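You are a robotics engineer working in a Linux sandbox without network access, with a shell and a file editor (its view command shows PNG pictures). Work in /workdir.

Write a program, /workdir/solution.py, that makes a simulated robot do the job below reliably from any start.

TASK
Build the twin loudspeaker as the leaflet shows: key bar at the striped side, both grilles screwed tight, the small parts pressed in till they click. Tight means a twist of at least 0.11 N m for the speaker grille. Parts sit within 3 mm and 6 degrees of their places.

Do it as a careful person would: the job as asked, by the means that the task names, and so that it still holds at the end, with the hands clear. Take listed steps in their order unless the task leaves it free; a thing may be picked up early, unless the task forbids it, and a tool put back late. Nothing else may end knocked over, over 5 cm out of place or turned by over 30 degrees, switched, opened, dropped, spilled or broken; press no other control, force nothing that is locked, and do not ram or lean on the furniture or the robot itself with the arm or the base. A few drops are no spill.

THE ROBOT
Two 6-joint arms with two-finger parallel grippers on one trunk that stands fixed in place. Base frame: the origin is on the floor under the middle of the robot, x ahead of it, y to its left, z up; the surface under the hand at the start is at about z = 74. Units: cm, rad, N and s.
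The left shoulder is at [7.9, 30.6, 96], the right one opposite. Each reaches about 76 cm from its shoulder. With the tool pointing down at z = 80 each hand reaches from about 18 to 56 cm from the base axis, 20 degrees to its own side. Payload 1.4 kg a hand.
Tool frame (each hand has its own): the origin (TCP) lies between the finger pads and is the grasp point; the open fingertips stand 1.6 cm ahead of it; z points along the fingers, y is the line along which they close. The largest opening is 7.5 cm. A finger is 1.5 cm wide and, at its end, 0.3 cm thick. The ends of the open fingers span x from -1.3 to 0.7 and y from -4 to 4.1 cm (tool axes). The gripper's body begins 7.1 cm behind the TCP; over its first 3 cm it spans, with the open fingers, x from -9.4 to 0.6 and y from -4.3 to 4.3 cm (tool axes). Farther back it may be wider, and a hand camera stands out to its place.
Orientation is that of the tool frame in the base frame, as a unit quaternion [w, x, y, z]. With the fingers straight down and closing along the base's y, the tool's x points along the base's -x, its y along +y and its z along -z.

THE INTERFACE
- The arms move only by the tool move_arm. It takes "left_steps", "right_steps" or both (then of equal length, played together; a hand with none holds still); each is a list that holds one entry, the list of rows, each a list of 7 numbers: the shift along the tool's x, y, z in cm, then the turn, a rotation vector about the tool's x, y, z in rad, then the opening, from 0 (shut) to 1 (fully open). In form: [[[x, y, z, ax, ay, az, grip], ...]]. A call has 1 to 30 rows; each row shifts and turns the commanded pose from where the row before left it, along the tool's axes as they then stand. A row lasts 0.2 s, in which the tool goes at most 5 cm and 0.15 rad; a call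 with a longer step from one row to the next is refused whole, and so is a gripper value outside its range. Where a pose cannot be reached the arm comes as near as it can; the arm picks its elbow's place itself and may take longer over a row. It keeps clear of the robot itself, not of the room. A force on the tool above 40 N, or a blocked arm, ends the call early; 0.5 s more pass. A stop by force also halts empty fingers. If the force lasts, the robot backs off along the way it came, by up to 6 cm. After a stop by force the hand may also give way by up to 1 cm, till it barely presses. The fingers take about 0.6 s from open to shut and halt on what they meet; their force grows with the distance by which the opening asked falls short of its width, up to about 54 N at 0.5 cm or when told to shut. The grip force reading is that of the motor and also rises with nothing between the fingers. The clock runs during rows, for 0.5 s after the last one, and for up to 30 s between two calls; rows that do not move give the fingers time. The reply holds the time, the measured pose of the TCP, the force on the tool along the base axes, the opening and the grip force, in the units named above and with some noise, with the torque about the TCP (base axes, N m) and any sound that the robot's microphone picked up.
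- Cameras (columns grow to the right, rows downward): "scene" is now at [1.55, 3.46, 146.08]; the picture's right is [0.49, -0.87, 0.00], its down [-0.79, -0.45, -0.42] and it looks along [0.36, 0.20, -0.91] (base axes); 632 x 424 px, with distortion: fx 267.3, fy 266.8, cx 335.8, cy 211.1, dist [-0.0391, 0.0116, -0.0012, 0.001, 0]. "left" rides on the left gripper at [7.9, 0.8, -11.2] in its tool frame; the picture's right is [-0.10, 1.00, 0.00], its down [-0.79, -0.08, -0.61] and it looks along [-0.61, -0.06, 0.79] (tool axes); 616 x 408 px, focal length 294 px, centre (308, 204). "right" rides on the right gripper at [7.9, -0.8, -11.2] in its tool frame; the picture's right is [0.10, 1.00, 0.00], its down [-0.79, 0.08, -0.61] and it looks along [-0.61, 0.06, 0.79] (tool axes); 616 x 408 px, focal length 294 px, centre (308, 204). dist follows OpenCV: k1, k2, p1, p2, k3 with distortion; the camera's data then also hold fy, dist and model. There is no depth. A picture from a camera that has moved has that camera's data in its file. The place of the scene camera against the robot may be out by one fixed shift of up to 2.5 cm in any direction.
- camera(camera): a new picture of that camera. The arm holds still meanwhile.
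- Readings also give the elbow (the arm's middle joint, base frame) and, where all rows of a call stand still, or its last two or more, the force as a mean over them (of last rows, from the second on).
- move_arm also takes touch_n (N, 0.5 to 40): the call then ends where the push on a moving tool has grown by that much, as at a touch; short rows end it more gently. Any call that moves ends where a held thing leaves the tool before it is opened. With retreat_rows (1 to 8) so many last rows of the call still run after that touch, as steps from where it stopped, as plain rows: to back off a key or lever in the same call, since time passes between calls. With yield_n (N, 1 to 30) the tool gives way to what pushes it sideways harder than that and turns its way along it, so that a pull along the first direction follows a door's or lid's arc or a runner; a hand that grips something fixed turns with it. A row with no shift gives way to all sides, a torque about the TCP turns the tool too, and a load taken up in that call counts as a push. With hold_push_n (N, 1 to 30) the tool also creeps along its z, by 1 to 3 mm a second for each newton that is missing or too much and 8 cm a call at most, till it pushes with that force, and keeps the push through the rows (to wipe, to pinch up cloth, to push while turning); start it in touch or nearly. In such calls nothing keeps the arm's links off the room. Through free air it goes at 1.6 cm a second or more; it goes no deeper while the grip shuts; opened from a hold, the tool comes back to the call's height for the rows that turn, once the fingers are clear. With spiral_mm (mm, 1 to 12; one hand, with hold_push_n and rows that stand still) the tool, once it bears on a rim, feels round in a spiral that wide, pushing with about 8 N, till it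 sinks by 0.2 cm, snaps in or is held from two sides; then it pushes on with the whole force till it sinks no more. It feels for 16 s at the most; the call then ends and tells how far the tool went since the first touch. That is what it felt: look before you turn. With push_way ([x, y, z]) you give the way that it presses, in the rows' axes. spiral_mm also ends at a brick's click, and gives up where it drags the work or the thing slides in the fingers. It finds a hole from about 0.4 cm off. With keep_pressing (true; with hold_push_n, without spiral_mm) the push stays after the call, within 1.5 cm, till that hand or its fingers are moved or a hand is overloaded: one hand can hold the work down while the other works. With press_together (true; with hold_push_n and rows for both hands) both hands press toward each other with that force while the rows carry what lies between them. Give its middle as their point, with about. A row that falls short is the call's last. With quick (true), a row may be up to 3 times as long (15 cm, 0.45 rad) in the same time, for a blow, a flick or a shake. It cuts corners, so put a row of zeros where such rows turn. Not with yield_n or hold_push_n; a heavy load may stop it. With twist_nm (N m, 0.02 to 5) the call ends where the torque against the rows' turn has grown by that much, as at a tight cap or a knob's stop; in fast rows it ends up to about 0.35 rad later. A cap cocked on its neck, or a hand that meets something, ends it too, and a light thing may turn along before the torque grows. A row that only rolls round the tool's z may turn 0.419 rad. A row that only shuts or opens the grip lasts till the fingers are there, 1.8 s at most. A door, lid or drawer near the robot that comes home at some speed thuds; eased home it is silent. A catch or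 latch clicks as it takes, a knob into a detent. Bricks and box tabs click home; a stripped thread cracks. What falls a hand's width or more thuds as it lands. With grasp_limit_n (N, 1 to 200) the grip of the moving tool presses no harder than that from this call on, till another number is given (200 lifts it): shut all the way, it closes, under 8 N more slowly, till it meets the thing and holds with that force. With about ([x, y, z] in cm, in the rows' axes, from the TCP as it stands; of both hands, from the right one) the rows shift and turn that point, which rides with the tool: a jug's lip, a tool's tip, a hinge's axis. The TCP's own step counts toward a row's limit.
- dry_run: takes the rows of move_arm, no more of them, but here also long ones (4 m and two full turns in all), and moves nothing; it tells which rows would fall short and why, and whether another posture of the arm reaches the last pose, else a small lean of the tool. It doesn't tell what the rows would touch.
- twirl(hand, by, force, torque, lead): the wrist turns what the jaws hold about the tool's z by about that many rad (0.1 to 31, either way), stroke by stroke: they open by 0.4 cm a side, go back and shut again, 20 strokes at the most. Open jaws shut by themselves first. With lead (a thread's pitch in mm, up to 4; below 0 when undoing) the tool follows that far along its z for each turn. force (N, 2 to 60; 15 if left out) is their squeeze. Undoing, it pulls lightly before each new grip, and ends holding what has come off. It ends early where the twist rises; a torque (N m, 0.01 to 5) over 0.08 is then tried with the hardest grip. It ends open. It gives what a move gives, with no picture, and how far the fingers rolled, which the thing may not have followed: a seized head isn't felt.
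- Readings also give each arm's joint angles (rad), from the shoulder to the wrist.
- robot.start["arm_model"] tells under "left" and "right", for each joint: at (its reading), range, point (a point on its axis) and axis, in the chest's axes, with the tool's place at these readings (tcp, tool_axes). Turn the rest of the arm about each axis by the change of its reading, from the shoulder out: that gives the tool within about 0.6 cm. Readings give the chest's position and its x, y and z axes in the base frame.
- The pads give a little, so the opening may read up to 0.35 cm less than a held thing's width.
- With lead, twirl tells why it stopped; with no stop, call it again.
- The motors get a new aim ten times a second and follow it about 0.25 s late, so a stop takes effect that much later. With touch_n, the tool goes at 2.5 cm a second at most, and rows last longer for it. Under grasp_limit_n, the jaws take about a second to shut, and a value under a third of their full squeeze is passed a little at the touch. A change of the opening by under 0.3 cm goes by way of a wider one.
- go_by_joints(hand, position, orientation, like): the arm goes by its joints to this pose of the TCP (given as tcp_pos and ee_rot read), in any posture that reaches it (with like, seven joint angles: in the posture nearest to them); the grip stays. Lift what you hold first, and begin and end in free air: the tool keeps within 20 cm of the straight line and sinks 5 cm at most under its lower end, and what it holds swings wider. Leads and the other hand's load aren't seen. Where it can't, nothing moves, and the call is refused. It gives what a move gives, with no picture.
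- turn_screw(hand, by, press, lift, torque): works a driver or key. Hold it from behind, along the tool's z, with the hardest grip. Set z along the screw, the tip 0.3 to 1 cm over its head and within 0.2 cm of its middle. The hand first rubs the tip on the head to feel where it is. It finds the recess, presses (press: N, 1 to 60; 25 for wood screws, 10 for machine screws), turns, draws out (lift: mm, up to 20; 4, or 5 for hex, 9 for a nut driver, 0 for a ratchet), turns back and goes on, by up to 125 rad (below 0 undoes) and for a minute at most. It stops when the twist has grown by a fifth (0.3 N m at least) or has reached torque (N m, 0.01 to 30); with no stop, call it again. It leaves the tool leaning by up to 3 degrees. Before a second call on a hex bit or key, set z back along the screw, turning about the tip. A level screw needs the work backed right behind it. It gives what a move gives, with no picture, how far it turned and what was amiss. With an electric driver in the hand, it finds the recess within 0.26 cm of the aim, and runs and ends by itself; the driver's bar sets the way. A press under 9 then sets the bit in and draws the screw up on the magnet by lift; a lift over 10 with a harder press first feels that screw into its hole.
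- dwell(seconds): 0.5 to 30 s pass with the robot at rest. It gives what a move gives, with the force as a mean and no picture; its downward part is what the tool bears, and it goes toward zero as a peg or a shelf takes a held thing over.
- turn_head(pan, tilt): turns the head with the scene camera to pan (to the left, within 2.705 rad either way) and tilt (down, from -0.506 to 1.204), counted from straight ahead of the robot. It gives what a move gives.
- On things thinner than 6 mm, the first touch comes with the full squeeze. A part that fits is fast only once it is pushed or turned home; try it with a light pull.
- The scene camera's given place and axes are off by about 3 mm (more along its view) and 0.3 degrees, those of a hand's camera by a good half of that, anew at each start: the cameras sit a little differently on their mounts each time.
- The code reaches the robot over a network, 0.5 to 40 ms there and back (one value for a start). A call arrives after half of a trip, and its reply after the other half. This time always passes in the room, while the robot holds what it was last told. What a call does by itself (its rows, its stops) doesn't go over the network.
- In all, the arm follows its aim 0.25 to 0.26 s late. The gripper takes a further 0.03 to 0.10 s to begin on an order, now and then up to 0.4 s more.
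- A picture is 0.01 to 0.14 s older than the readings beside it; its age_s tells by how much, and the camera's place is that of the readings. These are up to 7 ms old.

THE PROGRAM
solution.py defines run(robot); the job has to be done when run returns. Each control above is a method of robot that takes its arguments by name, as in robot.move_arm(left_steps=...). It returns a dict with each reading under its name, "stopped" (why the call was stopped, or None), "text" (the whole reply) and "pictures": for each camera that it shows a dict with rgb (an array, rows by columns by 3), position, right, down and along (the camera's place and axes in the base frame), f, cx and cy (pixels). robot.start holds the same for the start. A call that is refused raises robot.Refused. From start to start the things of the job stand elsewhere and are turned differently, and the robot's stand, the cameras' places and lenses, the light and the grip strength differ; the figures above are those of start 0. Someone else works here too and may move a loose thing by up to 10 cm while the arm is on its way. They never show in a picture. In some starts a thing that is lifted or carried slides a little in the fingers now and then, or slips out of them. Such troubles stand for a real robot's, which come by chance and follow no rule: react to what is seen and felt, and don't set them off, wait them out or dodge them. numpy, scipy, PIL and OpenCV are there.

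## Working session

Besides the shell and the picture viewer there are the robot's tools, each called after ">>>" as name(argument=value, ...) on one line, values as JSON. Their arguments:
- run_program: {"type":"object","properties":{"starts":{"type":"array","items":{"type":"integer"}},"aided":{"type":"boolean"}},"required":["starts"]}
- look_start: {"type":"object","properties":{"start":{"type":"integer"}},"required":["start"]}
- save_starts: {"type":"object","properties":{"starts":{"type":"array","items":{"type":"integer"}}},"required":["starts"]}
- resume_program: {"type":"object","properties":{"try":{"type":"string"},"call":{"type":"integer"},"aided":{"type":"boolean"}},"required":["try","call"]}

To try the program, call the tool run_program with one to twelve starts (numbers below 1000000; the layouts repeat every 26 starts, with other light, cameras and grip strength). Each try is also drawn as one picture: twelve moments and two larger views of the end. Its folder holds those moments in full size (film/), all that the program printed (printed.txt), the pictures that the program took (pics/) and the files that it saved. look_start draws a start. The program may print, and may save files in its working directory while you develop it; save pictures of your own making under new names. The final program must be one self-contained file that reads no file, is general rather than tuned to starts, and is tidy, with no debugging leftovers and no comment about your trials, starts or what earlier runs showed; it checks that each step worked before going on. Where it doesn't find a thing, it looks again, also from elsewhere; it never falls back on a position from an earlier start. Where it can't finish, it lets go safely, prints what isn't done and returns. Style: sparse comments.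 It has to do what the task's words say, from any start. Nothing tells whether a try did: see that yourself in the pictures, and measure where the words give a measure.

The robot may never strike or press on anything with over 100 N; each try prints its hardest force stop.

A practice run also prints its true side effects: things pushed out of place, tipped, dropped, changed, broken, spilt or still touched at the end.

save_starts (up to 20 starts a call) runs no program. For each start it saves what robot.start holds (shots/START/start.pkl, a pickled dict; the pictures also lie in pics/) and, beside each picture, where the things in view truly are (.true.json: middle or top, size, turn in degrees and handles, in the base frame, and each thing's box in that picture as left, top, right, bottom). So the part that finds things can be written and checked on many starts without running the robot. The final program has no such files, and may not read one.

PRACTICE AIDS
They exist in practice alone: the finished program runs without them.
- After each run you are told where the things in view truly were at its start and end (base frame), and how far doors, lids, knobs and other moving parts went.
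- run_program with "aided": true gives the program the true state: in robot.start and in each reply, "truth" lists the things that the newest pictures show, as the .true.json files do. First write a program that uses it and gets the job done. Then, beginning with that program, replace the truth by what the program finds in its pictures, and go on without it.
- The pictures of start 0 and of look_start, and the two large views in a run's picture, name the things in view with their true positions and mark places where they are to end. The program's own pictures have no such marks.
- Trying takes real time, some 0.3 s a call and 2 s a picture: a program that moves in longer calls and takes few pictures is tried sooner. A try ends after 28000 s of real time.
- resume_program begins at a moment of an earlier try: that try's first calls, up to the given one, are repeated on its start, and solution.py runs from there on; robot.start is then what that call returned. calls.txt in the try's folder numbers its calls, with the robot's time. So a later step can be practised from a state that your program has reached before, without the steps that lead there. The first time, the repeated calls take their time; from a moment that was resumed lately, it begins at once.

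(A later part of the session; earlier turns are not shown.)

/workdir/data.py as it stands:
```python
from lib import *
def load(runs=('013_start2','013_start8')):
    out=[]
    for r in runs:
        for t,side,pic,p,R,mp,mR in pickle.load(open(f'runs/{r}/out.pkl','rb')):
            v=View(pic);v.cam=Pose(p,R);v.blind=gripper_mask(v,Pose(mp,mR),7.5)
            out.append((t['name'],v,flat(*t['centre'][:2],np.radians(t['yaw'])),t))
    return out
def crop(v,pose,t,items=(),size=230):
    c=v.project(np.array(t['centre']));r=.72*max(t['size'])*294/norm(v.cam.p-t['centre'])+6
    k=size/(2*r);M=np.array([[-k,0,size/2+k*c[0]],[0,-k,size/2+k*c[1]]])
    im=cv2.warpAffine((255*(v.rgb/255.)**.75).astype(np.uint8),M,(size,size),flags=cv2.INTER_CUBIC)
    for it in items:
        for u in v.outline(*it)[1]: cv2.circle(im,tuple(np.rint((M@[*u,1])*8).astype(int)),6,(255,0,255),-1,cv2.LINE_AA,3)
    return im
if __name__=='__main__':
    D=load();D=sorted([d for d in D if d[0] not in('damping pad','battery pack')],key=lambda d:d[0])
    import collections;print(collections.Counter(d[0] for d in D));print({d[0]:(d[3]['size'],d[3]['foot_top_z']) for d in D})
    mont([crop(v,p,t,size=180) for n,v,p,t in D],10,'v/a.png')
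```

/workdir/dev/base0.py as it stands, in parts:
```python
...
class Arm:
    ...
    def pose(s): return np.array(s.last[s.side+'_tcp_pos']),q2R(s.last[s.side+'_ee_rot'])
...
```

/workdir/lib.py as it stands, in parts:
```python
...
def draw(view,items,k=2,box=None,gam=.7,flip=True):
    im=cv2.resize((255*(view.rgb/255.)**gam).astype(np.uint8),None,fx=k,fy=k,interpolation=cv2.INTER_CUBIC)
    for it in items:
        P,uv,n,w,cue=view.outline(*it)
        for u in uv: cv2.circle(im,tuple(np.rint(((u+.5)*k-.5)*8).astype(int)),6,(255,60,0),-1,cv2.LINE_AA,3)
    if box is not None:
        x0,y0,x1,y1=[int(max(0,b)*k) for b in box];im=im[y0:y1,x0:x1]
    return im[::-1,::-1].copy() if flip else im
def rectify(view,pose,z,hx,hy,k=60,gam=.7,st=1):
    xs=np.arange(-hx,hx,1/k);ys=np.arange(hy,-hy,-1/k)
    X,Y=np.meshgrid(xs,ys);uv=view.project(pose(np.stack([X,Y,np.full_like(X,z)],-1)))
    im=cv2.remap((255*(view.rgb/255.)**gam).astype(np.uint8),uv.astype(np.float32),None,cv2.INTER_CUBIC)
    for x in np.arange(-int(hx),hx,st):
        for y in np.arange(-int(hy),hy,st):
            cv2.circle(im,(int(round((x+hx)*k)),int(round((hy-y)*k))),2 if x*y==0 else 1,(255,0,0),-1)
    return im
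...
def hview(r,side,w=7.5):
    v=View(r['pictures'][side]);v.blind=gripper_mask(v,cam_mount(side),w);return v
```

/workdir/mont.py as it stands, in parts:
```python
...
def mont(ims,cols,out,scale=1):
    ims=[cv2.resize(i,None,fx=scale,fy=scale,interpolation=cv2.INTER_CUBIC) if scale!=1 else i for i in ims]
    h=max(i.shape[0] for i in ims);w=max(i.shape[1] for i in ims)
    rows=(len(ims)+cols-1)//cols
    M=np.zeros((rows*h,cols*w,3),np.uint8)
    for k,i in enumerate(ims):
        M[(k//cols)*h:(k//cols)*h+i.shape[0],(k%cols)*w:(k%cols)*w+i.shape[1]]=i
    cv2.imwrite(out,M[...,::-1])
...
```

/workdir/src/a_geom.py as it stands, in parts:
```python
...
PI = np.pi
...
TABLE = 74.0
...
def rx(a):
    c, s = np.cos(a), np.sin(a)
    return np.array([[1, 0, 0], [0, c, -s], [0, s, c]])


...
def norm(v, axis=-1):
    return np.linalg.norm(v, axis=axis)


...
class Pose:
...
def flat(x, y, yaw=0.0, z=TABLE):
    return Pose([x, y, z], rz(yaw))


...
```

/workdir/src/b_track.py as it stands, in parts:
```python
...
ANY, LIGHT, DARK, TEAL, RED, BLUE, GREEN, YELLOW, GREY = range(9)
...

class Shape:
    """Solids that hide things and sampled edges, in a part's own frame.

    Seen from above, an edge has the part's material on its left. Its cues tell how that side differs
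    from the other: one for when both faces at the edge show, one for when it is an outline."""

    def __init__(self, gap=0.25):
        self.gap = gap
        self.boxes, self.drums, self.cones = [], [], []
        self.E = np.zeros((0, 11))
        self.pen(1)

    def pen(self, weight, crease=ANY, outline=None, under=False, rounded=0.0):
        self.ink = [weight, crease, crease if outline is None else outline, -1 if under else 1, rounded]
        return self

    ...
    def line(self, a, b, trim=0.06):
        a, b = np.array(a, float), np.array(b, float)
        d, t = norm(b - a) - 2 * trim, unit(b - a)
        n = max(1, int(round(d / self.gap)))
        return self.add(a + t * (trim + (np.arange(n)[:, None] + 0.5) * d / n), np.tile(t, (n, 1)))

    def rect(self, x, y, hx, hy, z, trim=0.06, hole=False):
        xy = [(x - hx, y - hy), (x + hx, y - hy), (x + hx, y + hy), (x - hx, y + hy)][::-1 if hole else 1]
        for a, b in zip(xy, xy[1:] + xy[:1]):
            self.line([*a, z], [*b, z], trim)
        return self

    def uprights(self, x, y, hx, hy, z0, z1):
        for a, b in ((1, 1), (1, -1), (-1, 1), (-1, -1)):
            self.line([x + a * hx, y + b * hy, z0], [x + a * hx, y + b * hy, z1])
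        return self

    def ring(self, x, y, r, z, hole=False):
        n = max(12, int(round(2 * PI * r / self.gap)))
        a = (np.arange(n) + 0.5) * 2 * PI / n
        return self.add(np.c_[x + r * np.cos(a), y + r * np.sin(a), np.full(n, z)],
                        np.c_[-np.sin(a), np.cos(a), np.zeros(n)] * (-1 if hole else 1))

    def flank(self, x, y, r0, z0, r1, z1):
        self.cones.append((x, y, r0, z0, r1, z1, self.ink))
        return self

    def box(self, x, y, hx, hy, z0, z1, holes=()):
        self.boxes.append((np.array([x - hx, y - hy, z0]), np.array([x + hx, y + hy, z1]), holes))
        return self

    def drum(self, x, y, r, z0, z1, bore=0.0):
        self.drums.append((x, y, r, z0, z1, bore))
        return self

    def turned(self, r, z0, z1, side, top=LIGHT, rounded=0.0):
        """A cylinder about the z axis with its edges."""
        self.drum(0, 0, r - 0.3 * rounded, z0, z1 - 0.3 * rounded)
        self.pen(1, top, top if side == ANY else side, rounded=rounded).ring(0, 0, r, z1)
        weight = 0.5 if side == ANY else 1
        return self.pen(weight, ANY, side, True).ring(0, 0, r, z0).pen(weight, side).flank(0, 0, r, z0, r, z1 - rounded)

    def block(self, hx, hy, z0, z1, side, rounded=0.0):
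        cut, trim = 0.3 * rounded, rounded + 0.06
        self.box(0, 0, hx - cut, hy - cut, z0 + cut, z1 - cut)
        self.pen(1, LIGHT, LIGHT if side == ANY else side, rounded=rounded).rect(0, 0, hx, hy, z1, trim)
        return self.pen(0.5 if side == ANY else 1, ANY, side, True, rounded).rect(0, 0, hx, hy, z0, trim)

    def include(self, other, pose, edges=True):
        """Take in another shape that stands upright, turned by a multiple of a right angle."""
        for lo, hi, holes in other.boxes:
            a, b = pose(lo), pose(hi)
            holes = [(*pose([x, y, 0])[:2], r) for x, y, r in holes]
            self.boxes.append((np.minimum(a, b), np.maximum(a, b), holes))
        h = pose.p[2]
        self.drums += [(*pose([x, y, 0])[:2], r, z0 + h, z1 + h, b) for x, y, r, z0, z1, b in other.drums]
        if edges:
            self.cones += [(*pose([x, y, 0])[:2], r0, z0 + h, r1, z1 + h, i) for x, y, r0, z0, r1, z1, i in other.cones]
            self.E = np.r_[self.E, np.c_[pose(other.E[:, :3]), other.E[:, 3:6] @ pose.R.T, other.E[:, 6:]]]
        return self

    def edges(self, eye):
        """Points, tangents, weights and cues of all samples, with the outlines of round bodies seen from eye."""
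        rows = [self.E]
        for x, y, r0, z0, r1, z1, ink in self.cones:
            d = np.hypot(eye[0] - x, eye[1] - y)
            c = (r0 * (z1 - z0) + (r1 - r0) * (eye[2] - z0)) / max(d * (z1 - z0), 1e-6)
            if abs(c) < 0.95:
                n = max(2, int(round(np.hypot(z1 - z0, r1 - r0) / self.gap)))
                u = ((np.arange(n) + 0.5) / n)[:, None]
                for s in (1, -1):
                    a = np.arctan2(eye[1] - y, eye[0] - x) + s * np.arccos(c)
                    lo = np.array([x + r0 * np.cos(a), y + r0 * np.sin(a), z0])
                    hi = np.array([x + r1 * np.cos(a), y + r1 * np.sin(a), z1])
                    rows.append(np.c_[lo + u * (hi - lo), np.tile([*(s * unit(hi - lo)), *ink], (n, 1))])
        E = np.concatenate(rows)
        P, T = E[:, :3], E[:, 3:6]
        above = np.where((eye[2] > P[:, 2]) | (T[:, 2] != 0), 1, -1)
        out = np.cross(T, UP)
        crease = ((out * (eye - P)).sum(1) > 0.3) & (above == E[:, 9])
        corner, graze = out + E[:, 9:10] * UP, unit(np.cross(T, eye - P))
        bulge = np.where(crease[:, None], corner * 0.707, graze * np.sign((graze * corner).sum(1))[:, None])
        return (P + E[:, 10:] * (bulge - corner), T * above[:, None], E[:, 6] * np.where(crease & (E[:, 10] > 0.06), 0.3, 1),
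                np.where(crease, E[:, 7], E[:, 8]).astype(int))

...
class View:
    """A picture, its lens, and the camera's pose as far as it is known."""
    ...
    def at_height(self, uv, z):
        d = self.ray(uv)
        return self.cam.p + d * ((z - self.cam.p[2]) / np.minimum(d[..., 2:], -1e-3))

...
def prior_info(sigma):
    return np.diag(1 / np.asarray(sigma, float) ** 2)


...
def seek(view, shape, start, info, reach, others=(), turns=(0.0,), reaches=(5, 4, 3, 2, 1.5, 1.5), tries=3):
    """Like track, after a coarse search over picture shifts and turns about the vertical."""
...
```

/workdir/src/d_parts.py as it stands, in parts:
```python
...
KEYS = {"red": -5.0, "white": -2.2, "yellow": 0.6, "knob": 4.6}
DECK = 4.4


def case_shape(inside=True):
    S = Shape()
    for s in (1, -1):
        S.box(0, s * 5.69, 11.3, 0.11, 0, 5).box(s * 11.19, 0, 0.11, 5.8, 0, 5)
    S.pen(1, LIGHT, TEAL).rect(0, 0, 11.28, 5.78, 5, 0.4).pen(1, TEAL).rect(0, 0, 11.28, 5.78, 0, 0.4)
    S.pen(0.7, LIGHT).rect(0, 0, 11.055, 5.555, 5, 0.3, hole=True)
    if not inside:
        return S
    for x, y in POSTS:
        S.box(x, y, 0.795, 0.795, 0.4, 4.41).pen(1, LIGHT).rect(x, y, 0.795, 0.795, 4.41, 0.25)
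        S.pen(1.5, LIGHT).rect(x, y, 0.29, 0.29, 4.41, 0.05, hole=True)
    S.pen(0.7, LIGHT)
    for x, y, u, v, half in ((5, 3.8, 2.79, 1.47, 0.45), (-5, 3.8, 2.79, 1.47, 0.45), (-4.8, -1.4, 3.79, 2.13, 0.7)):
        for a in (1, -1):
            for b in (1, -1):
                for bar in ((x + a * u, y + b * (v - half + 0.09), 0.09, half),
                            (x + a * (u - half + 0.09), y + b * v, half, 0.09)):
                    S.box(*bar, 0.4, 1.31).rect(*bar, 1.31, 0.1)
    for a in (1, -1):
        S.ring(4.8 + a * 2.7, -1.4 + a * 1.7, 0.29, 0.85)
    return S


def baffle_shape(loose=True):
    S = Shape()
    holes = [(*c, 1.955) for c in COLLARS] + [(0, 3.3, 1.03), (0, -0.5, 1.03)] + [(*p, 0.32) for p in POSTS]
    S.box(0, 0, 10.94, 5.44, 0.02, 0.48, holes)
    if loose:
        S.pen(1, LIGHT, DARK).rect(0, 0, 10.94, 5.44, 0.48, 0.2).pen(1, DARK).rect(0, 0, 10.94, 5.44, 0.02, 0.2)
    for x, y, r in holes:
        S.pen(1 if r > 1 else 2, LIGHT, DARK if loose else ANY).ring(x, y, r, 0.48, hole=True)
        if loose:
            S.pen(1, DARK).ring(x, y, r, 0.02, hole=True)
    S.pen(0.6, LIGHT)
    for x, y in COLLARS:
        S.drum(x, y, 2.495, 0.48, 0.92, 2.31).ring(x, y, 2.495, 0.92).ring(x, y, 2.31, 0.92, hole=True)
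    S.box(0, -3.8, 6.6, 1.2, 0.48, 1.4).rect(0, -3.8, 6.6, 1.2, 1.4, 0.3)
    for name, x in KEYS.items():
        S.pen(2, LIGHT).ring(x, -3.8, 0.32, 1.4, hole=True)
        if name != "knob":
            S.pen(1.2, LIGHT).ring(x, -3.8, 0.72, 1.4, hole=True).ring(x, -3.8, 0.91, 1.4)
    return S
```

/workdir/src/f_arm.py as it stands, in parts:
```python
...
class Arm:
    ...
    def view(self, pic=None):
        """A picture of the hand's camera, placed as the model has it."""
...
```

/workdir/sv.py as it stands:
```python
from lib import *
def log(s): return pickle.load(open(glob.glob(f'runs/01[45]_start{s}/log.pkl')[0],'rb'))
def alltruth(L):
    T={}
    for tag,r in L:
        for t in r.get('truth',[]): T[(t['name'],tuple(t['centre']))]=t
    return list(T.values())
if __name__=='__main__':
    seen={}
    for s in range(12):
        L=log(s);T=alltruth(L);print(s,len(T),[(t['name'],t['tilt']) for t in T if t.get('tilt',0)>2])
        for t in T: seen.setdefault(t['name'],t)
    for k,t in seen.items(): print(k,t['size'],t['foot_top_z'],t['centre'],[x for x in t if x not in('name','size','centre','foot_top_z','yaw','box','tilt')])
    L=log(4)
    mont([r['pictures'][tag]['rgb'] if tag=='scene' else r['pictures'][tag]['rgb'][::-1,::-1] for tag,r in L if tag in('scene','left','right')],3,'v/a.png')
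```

View /workdir/v/a.png

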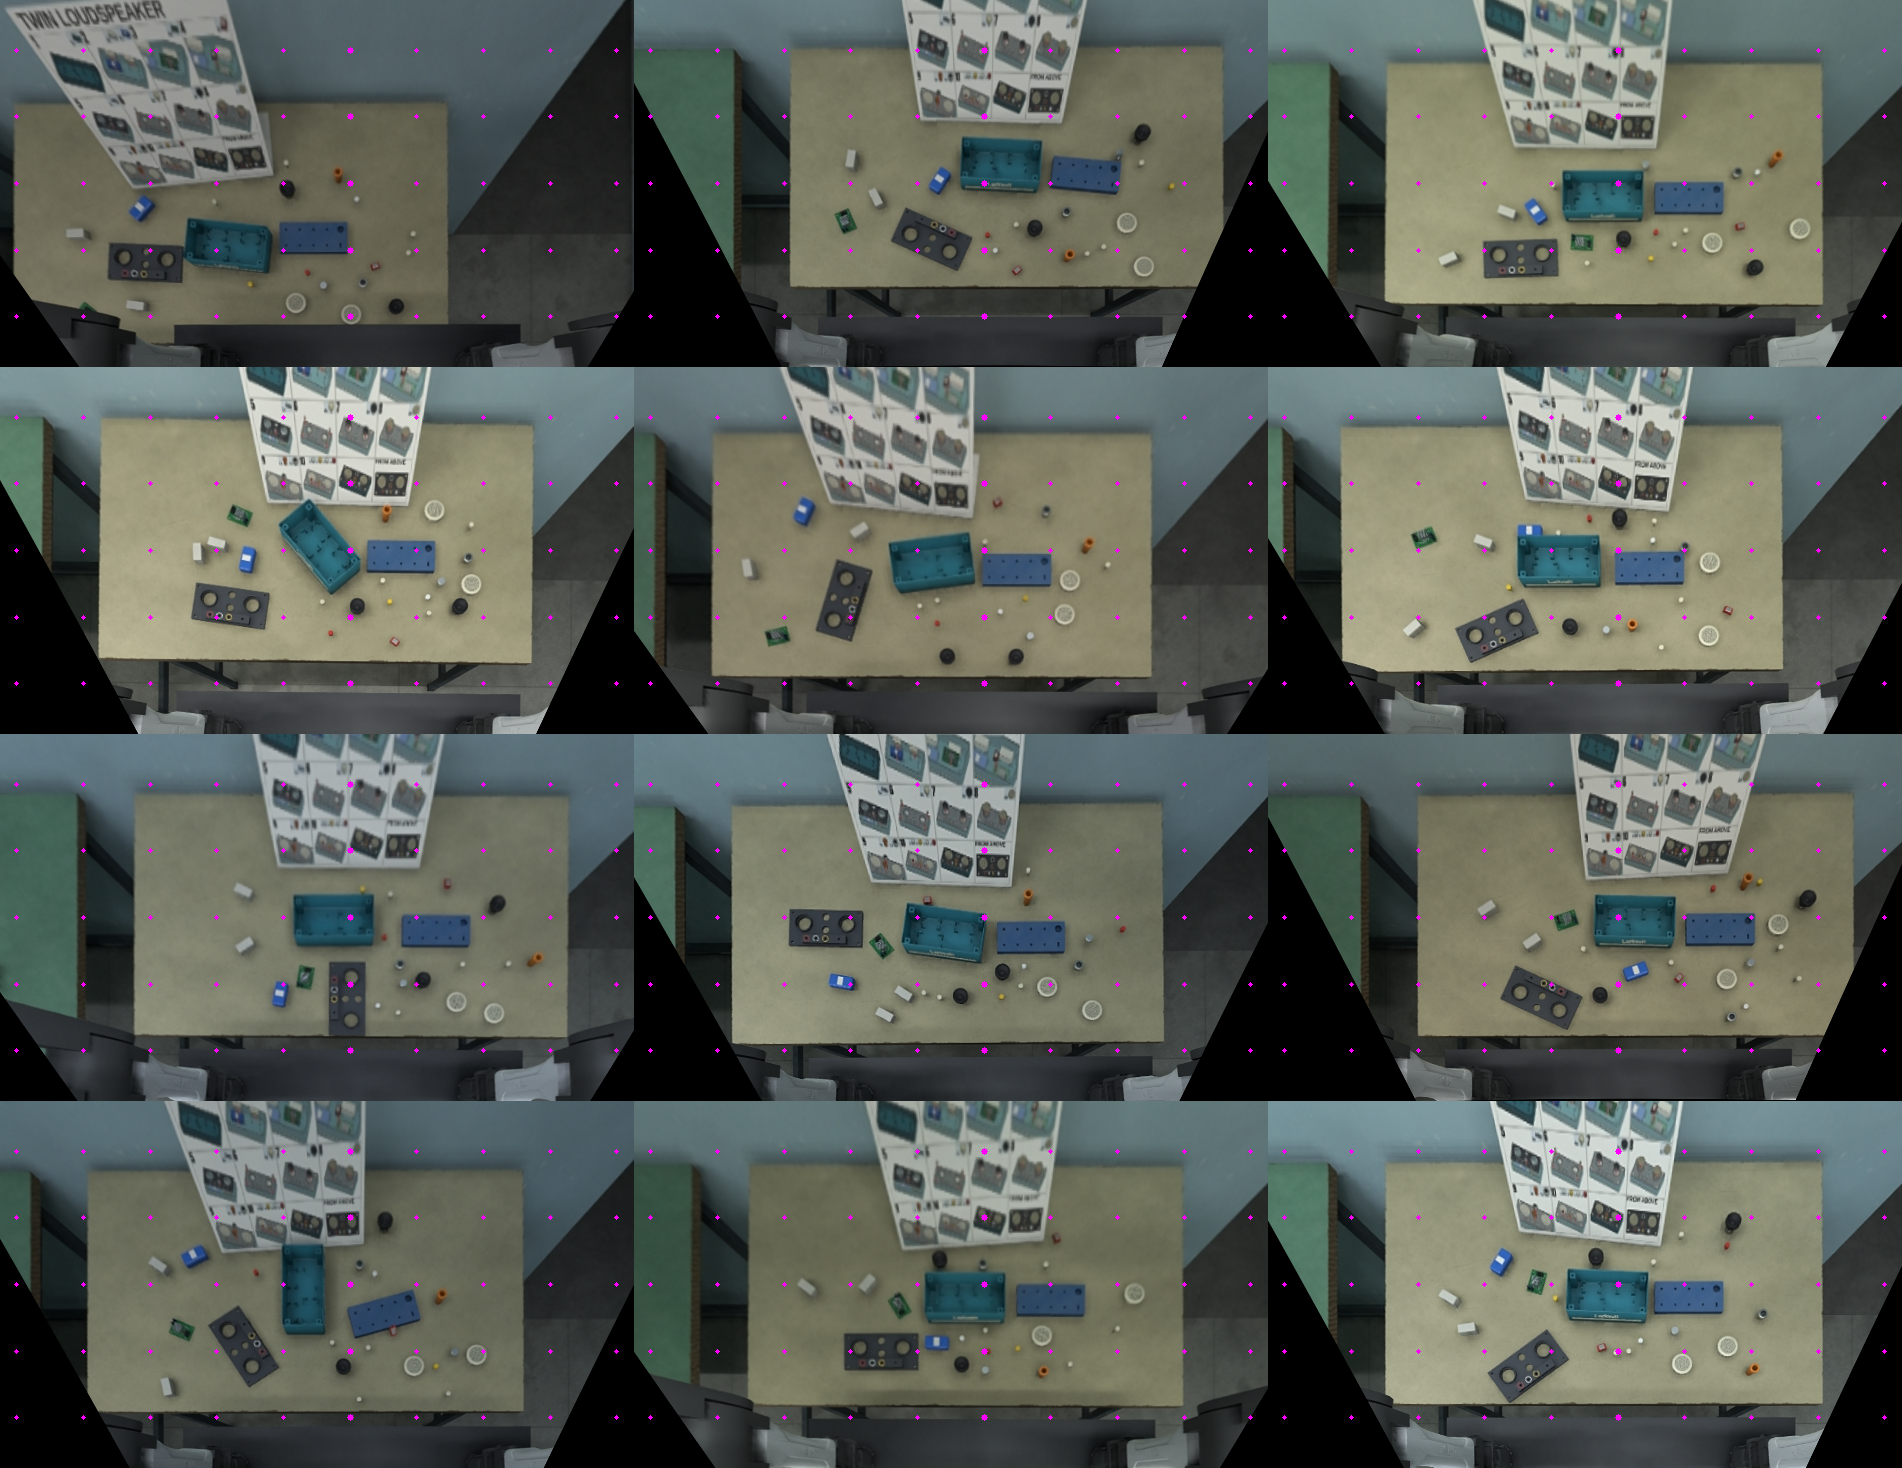

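```bash
cd /workdir; cat > col.py <<'EOF'
from sv import *
def tints(view):
    L=np.log(view.soft+6);return np.dstack([L.mean(2),L[...,0]-L[...,1],L[...,2]-L[...,1]])
def rel(view,seed,sig):
    F=tints(view);ref=np.median(F[seed],0);D=F-ref
    w=(norm(D[...,1:])<.09)&(np.abs(D[...,0])<.6)&~view.blind
    for k in range(2):
        s=cv2.resize(np.dstack([F*w[...,None],w]).astype(np.float32),None,fx=.25,fy=.25,interpolation=cv2.INTER_AREA)
        s=cv2.GaussianBlur(s,(0,0),sig/4)+1e-3*np.r_[ref,1].astype(np.float32)
        D=F-cv2.resize(s[...,:3]/s[...,3:],F.shape[1::-1])
        w=(norm(D[...,1:])<.05)&(D[...,0]<.1)&(D[...,0]>-.25)&~view.blind
    return D
def show(D): return np.clip(128+np.dstack([D[...,1]*500,D[...,0]*200,D[...,2]*500]),0,255).astype(np.uint8)
if __name__=='__main__':
  ims=[]
  for s in (0,4,6):
    L=log(s);v=View([r for tag,r in L if tag=='scene'][2]['pictures']['scene'])
    uv=np.dstack(np.meshgrid(np.arange(v.w),np.arange(v.h)));P=v.at_height(uv,74)
    seed=(P[...,0]>30)&(P[...,0]<65)&(np.abs(P[...,1])<35)
    ims.append(show(rel(v,seed,12)));print(np.median(tints(v)[seed],0))
    for side,k in (('left',1),('right',2)):
        r=[r for tag,r in L if tag==side][k];v=hview(r,side)
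        uv=np.dstack(np.meshgrid(np.arange(v.w),np.arange(v.h)));P=v.at_height(uv,74)
        seed=(P[...,0]>30)&(P[...,0]<65)&(np.abs(P[...,1])<35)&~v.blind
        ims.append(show(rel(v,seed,25))[::-1,::-1]);print(np.median(tints(v)[seed],0))
  mont(ims,3,'v/a.png')
EOF
python col.py
```

```text
[ 4.58  0.02 -0.19]
[ 4.48 -0.02 -0.16]
[ 4.65  0.   -0.2 ]
[ 4.85  0.03 -0.21]
[ 4.92  0.04 -0.24]
[ 4.96  0.03 -0.2 ]
[ 4.75 -0.02 -0.15]
[ 4.65 -0.05 -0.13]
[ 4.71 -0.02 -0.15]
```

View /workdir/v/a.png

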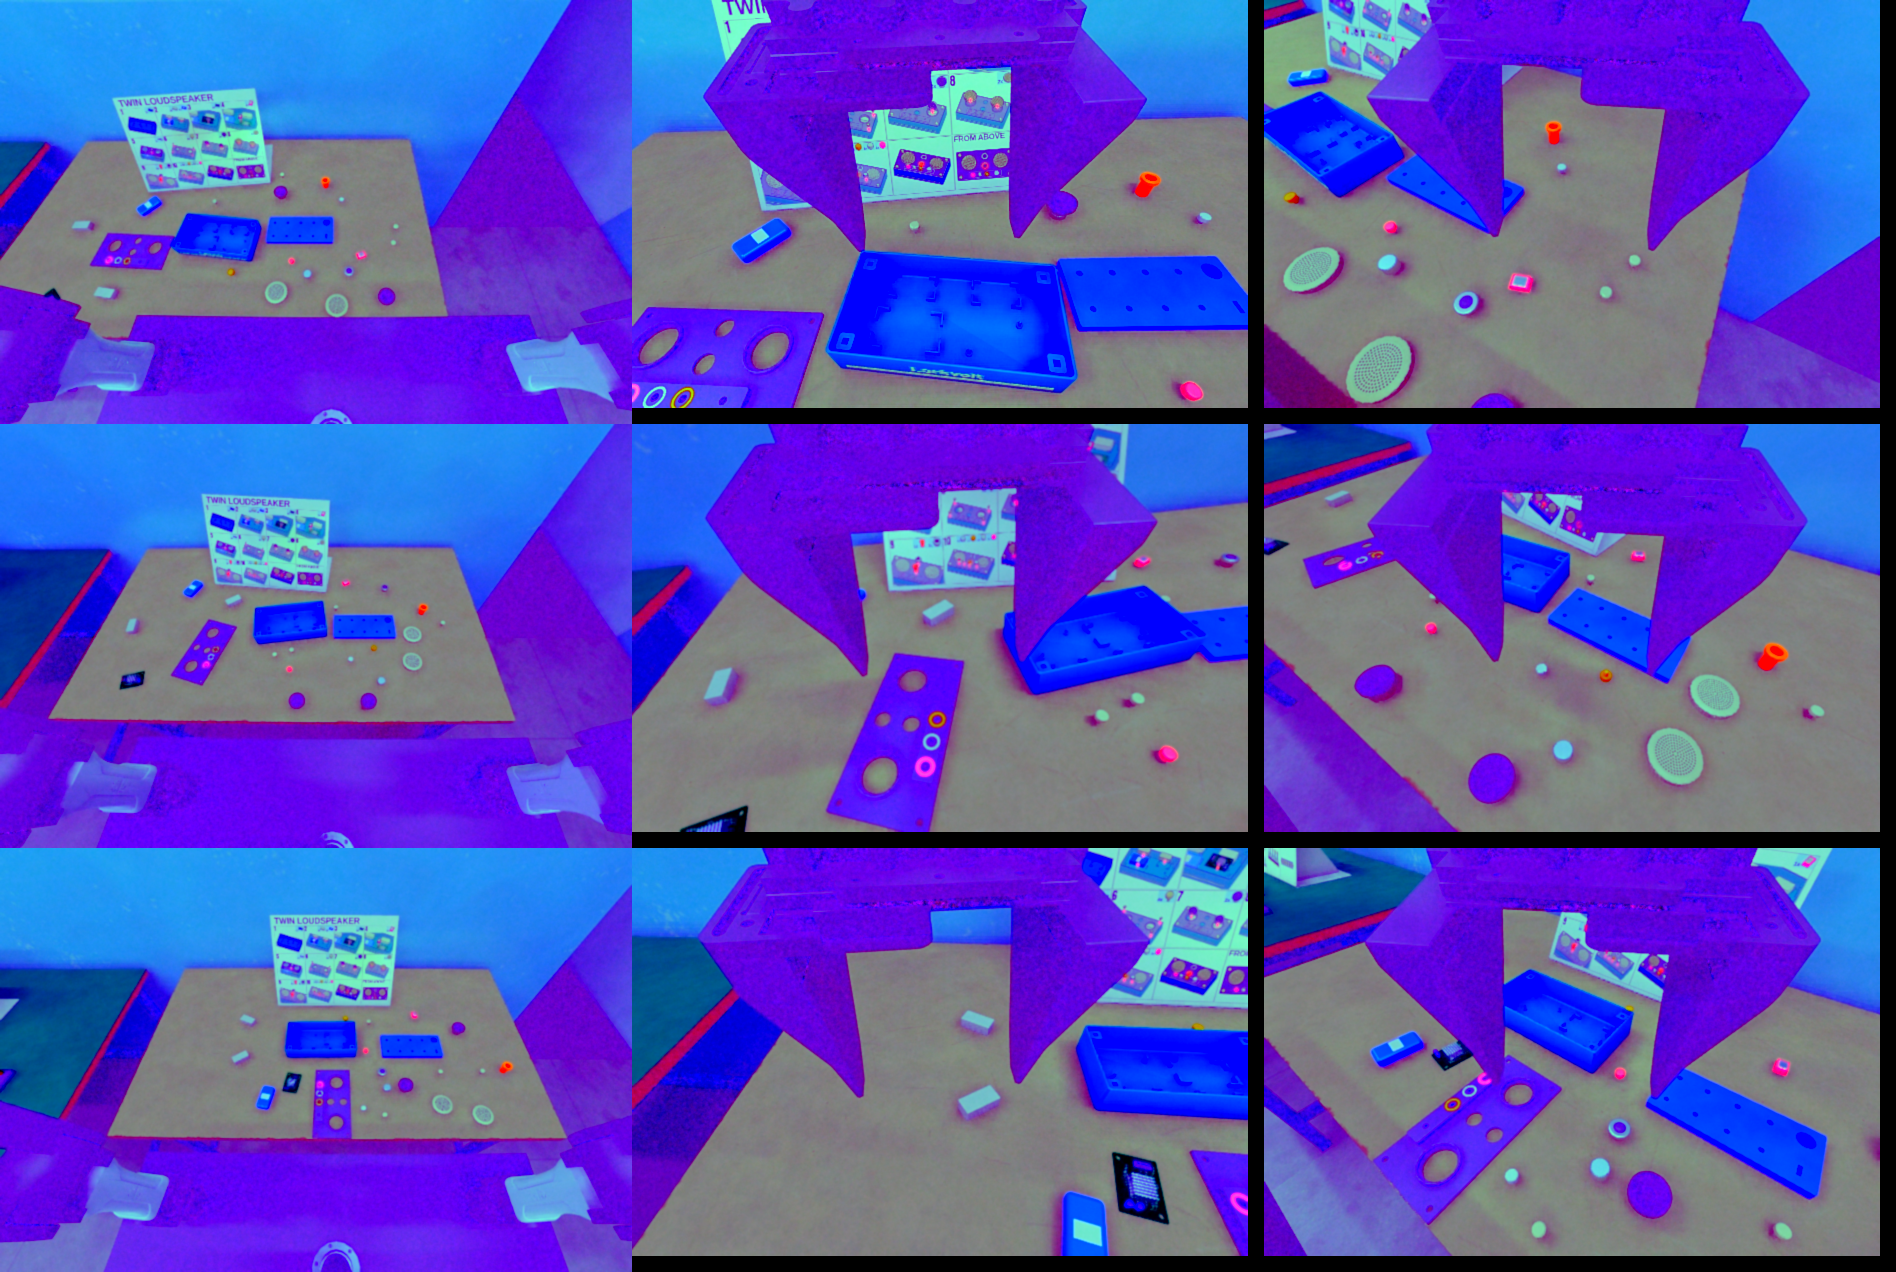

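```bash
cd /workdir; python - <<'EOF'
import re
s=open('src/b_track.py').read()
s=s.replace('''        self.boxes, self.drums, self.cones = [], [], []
        self.E = np.zeros((0, 11))
        self.pen(1)
''','''        self.boxes, self.drums, self.cones, self.lumps = [], [], [], []
        self.E = np.zeros((0, 11))
        self.pen(1).paint(None)

    def paint(self, colour):
        self.colour = colour
        return self

    def lump(self, P):
        if self.colour:
            self.lumps.append((np.array(P, float), self.colour))
        return self
''')
s=s.replace('''np.array([x + hx, y + hy, z1]), holes))
        return self
''','''np.array([x + hx, y + hy, z1]), holes))
        return self.lump([(x + a, y + b, z) for a in (-hx, hx) for b in (-hy, hy) for z in (z0, z1)])
''')
s=s.replace('''        self.drums.append((x, y, r, z0, z1, bore))
        return self
''','''        self.drums.append((x, y, r, z0, z1, bore))
        return self.lump(np.r_[circle(x, y, r, z0), circle(x, y, r, z1)])
''')
s=s.replace('''class Shape:''','''def circle(x, y, r, z, n=16):
    a = np.arange(n) * 2 * PI / n
    return np.c_[x + r * np.cos(a), y + r * np.sin(a), np.full(n, z)]


class Shape:''')
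a=s.index('    def include(');b=s.index('    def edges(')
s=s[:a]+'''    def distance(self, P):
        """How far each point is from the nearest solid; below zero inside it."""
        out = np.full(len(P), np.inf)
        for lo, hi, _ in self.boxes:
            d = np.maximum(lo - P, P - hi)
            out = np.minimum(out, norm(np.maximum(d, 0)) + np.minimum(d.max(1), 0))
        for x, y, r, z0, z1, bore in self.drums:
            s = np.hypot(P[:, 0] - x, P[:, 1] - y)
            a, b = np.maximum(s - r, bore - s if bore else -r), np.maximum(z0 - P[:, 2], P[:, 2] - z1)
            out = np.minimum(out, np.hypot(np.maximum(a, 0), np.maximum(b, 0)) + np.minimum(np.maximum(a, b), 0))
        return out

'''+s[b:]
s=s.replace('''        self.drum(0, 0, r - 0.3 * rounded, z0, z1 - 0.3 * rounded)
''','''        self.drum(0, 0, r - 0.1 * rounded, z0, z1 - 0.3 * rounded)
''')
open('src/b_track.py','w').write(s)

s=open('src/d_parts.py').read()
s=s.replace('''def case_shape(inside=True):
    S = Shape()
''','''def case_shape():
    S = Shape().paint("teal").box(0, 0, 11.1, 5.6, 0, 0.4)
''').replace('''    if not inside:
        return S
''','''    S.paint(None).pen(1.5, LIGHT).line([-9, -5.81, 0.62], [9, -5.81, 0.62]).line([9, -5.81, 1.0], [-9, -5.81, 1.0])
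''')
s=s.replace('''def baffle_shape(loose=True):
    S = Shape()
''','''def baffle_shape(loose):
    S = Shape().paint("slate")
''')
s+='''

def pin_shape(paint, cue, r, z0, z1, rounded):
    S = Shape(0.12).paint(paint).drum(0, 0, 0.25, 0, z0).turned(r, z0, z1, cue, rounded=rounded)
    return S.pen(0.5, cue).flank(0, 0, 0.25, 0.1, 0.25, z0).pen(0.5, ANY, cue, True).ring(0, 0, 0.22, 0)


def tube_shape():
    S = Shape(0.16).paint("orange").drum(0, 0, 0.98, 0, 2.8).turned(1.35, 2.8, 3.4, RED, rounded=0.04)
    S.pen(1, RED).flank(0, 0, 0.98, 0.1, 0.98, 2.8).pen(1, ANY, RED, True).ring(0, 0, 0.98, 0)
    return S.pen(1, LIGHT).ring(0, 0, 0.825, 3.4, hole=True)


def tweeter_shape():
    S = Shape(0.16).paint("steel").drum(0, 0, 0.98, 0, 1.11).turned(1.35, 1.11, 1.73, ANY, ANY, 0.13)
    S.pen(0.5).flank(0, 0, 0.98, 0.1, 0.98, 1.11).pen(0.5, under=True).ring(0, 0, 0.98, 0)
    S.paint("black").lump(np.r_[circle(0, 0, 0.78, 1.73), circle(0, 0, 0.45, 2.07), [(0, 0, 2.2)]])
    return S.paint(None).drum(0, 0, 0.6, 1.73, 1.98).pen(1.5, LIGHT).ring(0, 0, 0.79, 1.73, hole=True)


def driver_shape():
    S = Shape(0.22).paint("steel").drum(0, 0, 1.28, 0, 1.02).pen(0.5).flank(0, 0, 1.28, 0, 1.28, 1.02).ring(0, 0, 1.28, 0)
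    S.paint("black").lump(np.r_[circle(0, 0, 1.3, 1.02), circle(0, 0, 2.06, 2.31)]).turned(2.2, 2.31, 3, DARK)
    S.paint(None).drum(0, 0, 1.28, 1.02, 2.31).drum(0, 0, 1.65, 1.7, 2.31)
    return S.flank(0, 0, 1.3, 1.02, 2.06, 2.31).pen(1, ANY, DARK, True).ring(0, 0, 1.28, 1.02)


def grille_shape():
    return Shape().paint("cream").turned(2.95, 0, 1.0, ANY).drum(0, 0, 2.5, 1.0, 1.12)


def pad_shape():
    return Shape(0.2).paint("foam").block(2.5, 1.2, 0.05, 1.95, ANY, 0.05).pen(0.5).uprights(0, 0, 2.5, 1.2, 0.1, 1.9)


def battery_shape():
    S = Shape(0.22).paint("blue").block(3.5, 1.86, 0, 1.8, BLUE, 0.55)
    return S.paint("white").box(0, 0, 0.82, 1.22, 1.7, 1.8).pen(1, BLUE).rect(0, 0, 0.82, 1.22, 1.8, hole=True)


def radio_shape():
    S = Shape(0.12).paint("black").box(0, 0, 0.15, 0.6, 0, 0.6).paint("red").box(0, 0, 0.92, 1.3, 0.6, 0.7)
    S.pen(1, ANY, RED, True).rect(0, 0, 0.92, 1.3, 0.62).pen(1, ANY, RED).rect(0, 0, 0.92, 1.3, 0.7)
    S.box(0, 0, 0.8, 1.12, 0.7, 1.35).pen(1, LIGHT, RED).rect(0, 0, 0.8, 1.12, 1.35)
    return S.paint("steel").box(0, 0, 0.61, 0.82, 1.35, 1.38).pen(1.5, RED).rect(0, 0, 0.61, 0.82, 1.38, hole=True)


def amplifier_shape():
    S = Shape(0.18).paint("green").box(0, 0, 3.3, 2.3, 0, 0.16)
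    S.pen(1, LIGHT, GREEN).rect(0, 0, 3.3, 2.3, 0.16, 0.15).pen(1, ANY, GREEN, True).rect(0, 0, 3.3, 2.3, 0, 0.15)
    S.paint("steel").box(0.5, 0, 1.11, 1.11, 0.16, 1.35).pen(0.6, GREY).rect(0.5, 0, 1.11, 1.11, 0.16)
    S.pen(0.6, LIGHT).rect(0.5, 0, 1.11, 1.11, 1.35)
    S.paint("black").box(*SOCKET, 0.44, 0.95, 0.16, 0.83).pen(1, LIGHT, GREY).rect(*SOCKET, 0.44, 0.95, 0.83)
    S.pen(1, DARK).rect(*SOCKET, 0.44, 0.95, 0.16).pen(1, LIGHT).rect(*SOCKET, 0.17, 0.63, 0.83, 0.02, hole=True)
    for s in (1, -1):
        S.pen(1.5, GREEN).ring(s * 2.7, s * 1.7, 0.21, 0.16, hole=True)
    for y in (-0.55, -1.52):
        S.drum(2.65, y, 0.36, 0.16, 1.3).pen(0.4, GREY).ring(2.65, y, 0.36, 1.3).flank(2.65, y, 0.36, 0.16, 0.36, 1.3)
    return S


def rack_shape(a=10.1, b=4.3, h=1.2):
    return Shape(0.3).paint("blue").block(a, b, 0, h, BLUE)


def leaflet_shape(half=21.0, back=8.0, top=29.0):
    S = Shape(0.6).pen(1, ANY).line([0, half, 0.1], [0, -half, 0.1]).line([back, -half, top], [back, half, top])
    S.line([0, -half, 0.1], [back, -half, top]).line([back, half, top], [0, half, 0.1])
    S.paint("white").lump([(x, y, z) for y in (-half, half) for x, z in ((0, 0), (back, top), (16, 0))]).paint(None)
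    for u in np.arange(10) / 10:
        S.box(8 + u * back / 2, 0, 8 - u * back / 2, half, u * top, (u + 0.1) * top)
    return S


class Kind:
    """period is the turn about z that leaves the part as it was, 0 for a round one.
    A grip is a point between the pads, the way they close (None for any), the width, and how far out on the fingers."""

    def __init__(self, shape, count, period, grips=(), mass=0.01):
        self.shape, self.count, self.period, self.grips, self.mass = shape, count, period, grips, mass
        self.hull = np.concatenate([P for P, _ in shape.lumps])
        self.size = np.ptp(self.hull, axis=0).max()
        bulk = [np.ptp(P, axis=0).prod() for P, _ in shape.lumps]
        self.centre = np.average([P.mean(0) for P, _ in shape.lumps], 0, bulk)
        self.radius = norm(self.hull - self.centre).max()
        self.paints = {colour for _, colour in shape.lumps}
        self.rests = [np.eye(3)]
        for turn, span in ((rx, 181), (ry, 181 if period else 0)):
            ways = [turn(a) for a in np.radians(np.arange(-2, span + 4, 2))]
            high = [((self.centre - self.hull) @ R[2]).max() for R in ways]
            self.rests += [ways[i] for i in range(8, len(ways) - 1) if high[i - 1] > high[i] <= high[i + 1]]

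    def resting(self, x, y, R, floor=TABLE):
        """The pose with the centre over x, y and the lowest point on the floor."""
        return Pose(np.r_[[x, y] - (R @ self.centre)[:2], floor - (self.hull @ R[2]).min() * (R[2, 2] < 0.9999)], R)


def kinds():
    def round_kind(shape, count, z, width, out):
        return Kind(shape, count, 0, [((0, 0, z), None, width, out)])

    walls = [((x, s * 5.67, 4.0), PI / 2, 0.25, 0.6) for s in (1, -1) for x in (0, -2, 2, -4, 4, -6, 6)]
    walls += [((s * 11.17, y, 3.7), 0, 0.25, 0.6) for s in (1, -1) for y in (0, -1.5, 1.5)]
    out = {
        "case": Kind(case_shape(), 1, 2 * PI, walls, 0.27),
        "rack": Kind(rack_shape(), 1, PI),
        "leaflet": Kind(leaflet_shape(), 1, 2 * PI),
        "baffle": Kind(baffle_shape(True), 1, 2 * PI, [((x, -3.8, 1.05), PI / 2, 2.4, 1.15) for x in (0, -1.5, 1.5, -3, 3)], 0.12),
        "pad": Kind(pad_shape(), 2, PI, [((0, 0, 1.5), 0, 5.0, 1.0), ((0, 0, 1.3), PI / 2, 2.4, 0.8)]),
        "battery": Kind(battery_shape(), 1, PI, [((0, 0, 1.0), PI / 2, 3.7, 0.9)], 0.06),
        "amplifier": Kind(amplifier_shape(), 1, 2 * PI, [((0.5, 0, 0.9), PI / 2, 2.2, 1.1)], 0.02),
        "radio": Kind(radio_shape(), 1, PI, [((0, 0, 1.1), PI / 2, 2.24, 1.25), ((0, 0, 1.1), 0, 1.6, 1.25)]),
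        "rivet": round_kind(pin_shape("cream", ANY, 0.7, 1.46, 1.95, 0.11), 4, 1.7, 1.4, 1.2),
        "driver": round_kind(driver_shape(), 2, 2.66, 4.4, 1.2),
        "grille": round_kind(grille_shape(), 2, 0.65, 5.9, 1.2),
        "tube": round_kind(tube_shape(), 1, 3.1, 2.7, 1.2),
        "tweeter": round_kind(tweeter_shape(), 1, 1.42, 2.7, 1.2),
        "knob": round_kind(pin_shape("silver", BLUE, 1.0, 0.9, 2.2, 0.15), 1, 1.6, 2.0, 1.05),
    }
    for name, cue in (("yellow", YELLOW), ("white", BLUE), ("red", RED)):
        out[name] = round_kind(pin_shape(name, cue, 0.7, 0.85, 1.55, 0.14), 1, 1.25, 1.4, 1.2)
    return out


KINDS = kinds()
SEATED_BAFFLE = baffle_shape(False)
'''
s=s.replace('DECK = 4.4','SOCKET = (-2.2, 0.5)\nDECK = 4.4')
open('src/d_parts.py','w').write(s)
EOF
python - <<'EOF'
from data import *
from col import rel,tints
for k,K in KINDS.items(): print(k,K.centre,[round(np.degrees(np.arccos(R[2,2]))) for R in K.rests])
import pickle
# stripe position
from sv import log
L=log(0);r=[r for tag,r in L if tag=='left'][1];v=hview(r,'left')
S=KINDS['case'].shape;f=seek(v,S,flat(40.6,34,np.radians(-96)),prior_info([2,2,1,.05,.05,.05]),60,turns=(-.05,0,.05));print(f,f.pose.p)
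im=rectify(v,f.pose@Pose([0,-5.8,2.5],rx(PI/2)),0,12,3,k=60)
mont([im,draw(v,[(S,f.pose)],k=2)],1,'v/a.png')
EOF
```

```text
case [0.   0.   1.19] [0, 90, 180, 90, 180]
rack [0.  0.  0.6] [0, 90, 180, 90, 180]
leaflet [8.   0.   9.67] [0, 90, 180, 106]
baffle [-0.   -0.53  0.44] [0, 180]
pad [-0.  0.  1.] [0, 90, 180, 90, 180]
battery [0.   0.   0.91] [0, 90, 180, 90, 180]
amplifier [ 0.28 -0.05  0.48] [0, 112, 180, 180]
radio [-0.    0.    0.92] [0, 40, 106, 180, 38, 100, 180]
rivet [-0.  -0.   1.4] [0, 74, 180]
driver [-0.  -0.   1.8] [0, 68, 180]
grille [-0.    0.    0.54] [0, 90, 180]
tube [-0.   -0.    1.88] [0, 82, 180]
tweeter [-0.   -0.    1.08] [0, 72, 164]
knob [-0.    0.    1.48] [0, 52, 90, 180]
yellow [-0.   -0.    1.07] [0, 64, 90, 180]
white [-0.   -0.    1.07] [0, 64, 90, 180]
red [-0.   -0.    1.07] [0, 64, 90, 180]
match 0.70 of 760 [40.46 33.59 73.77]
```

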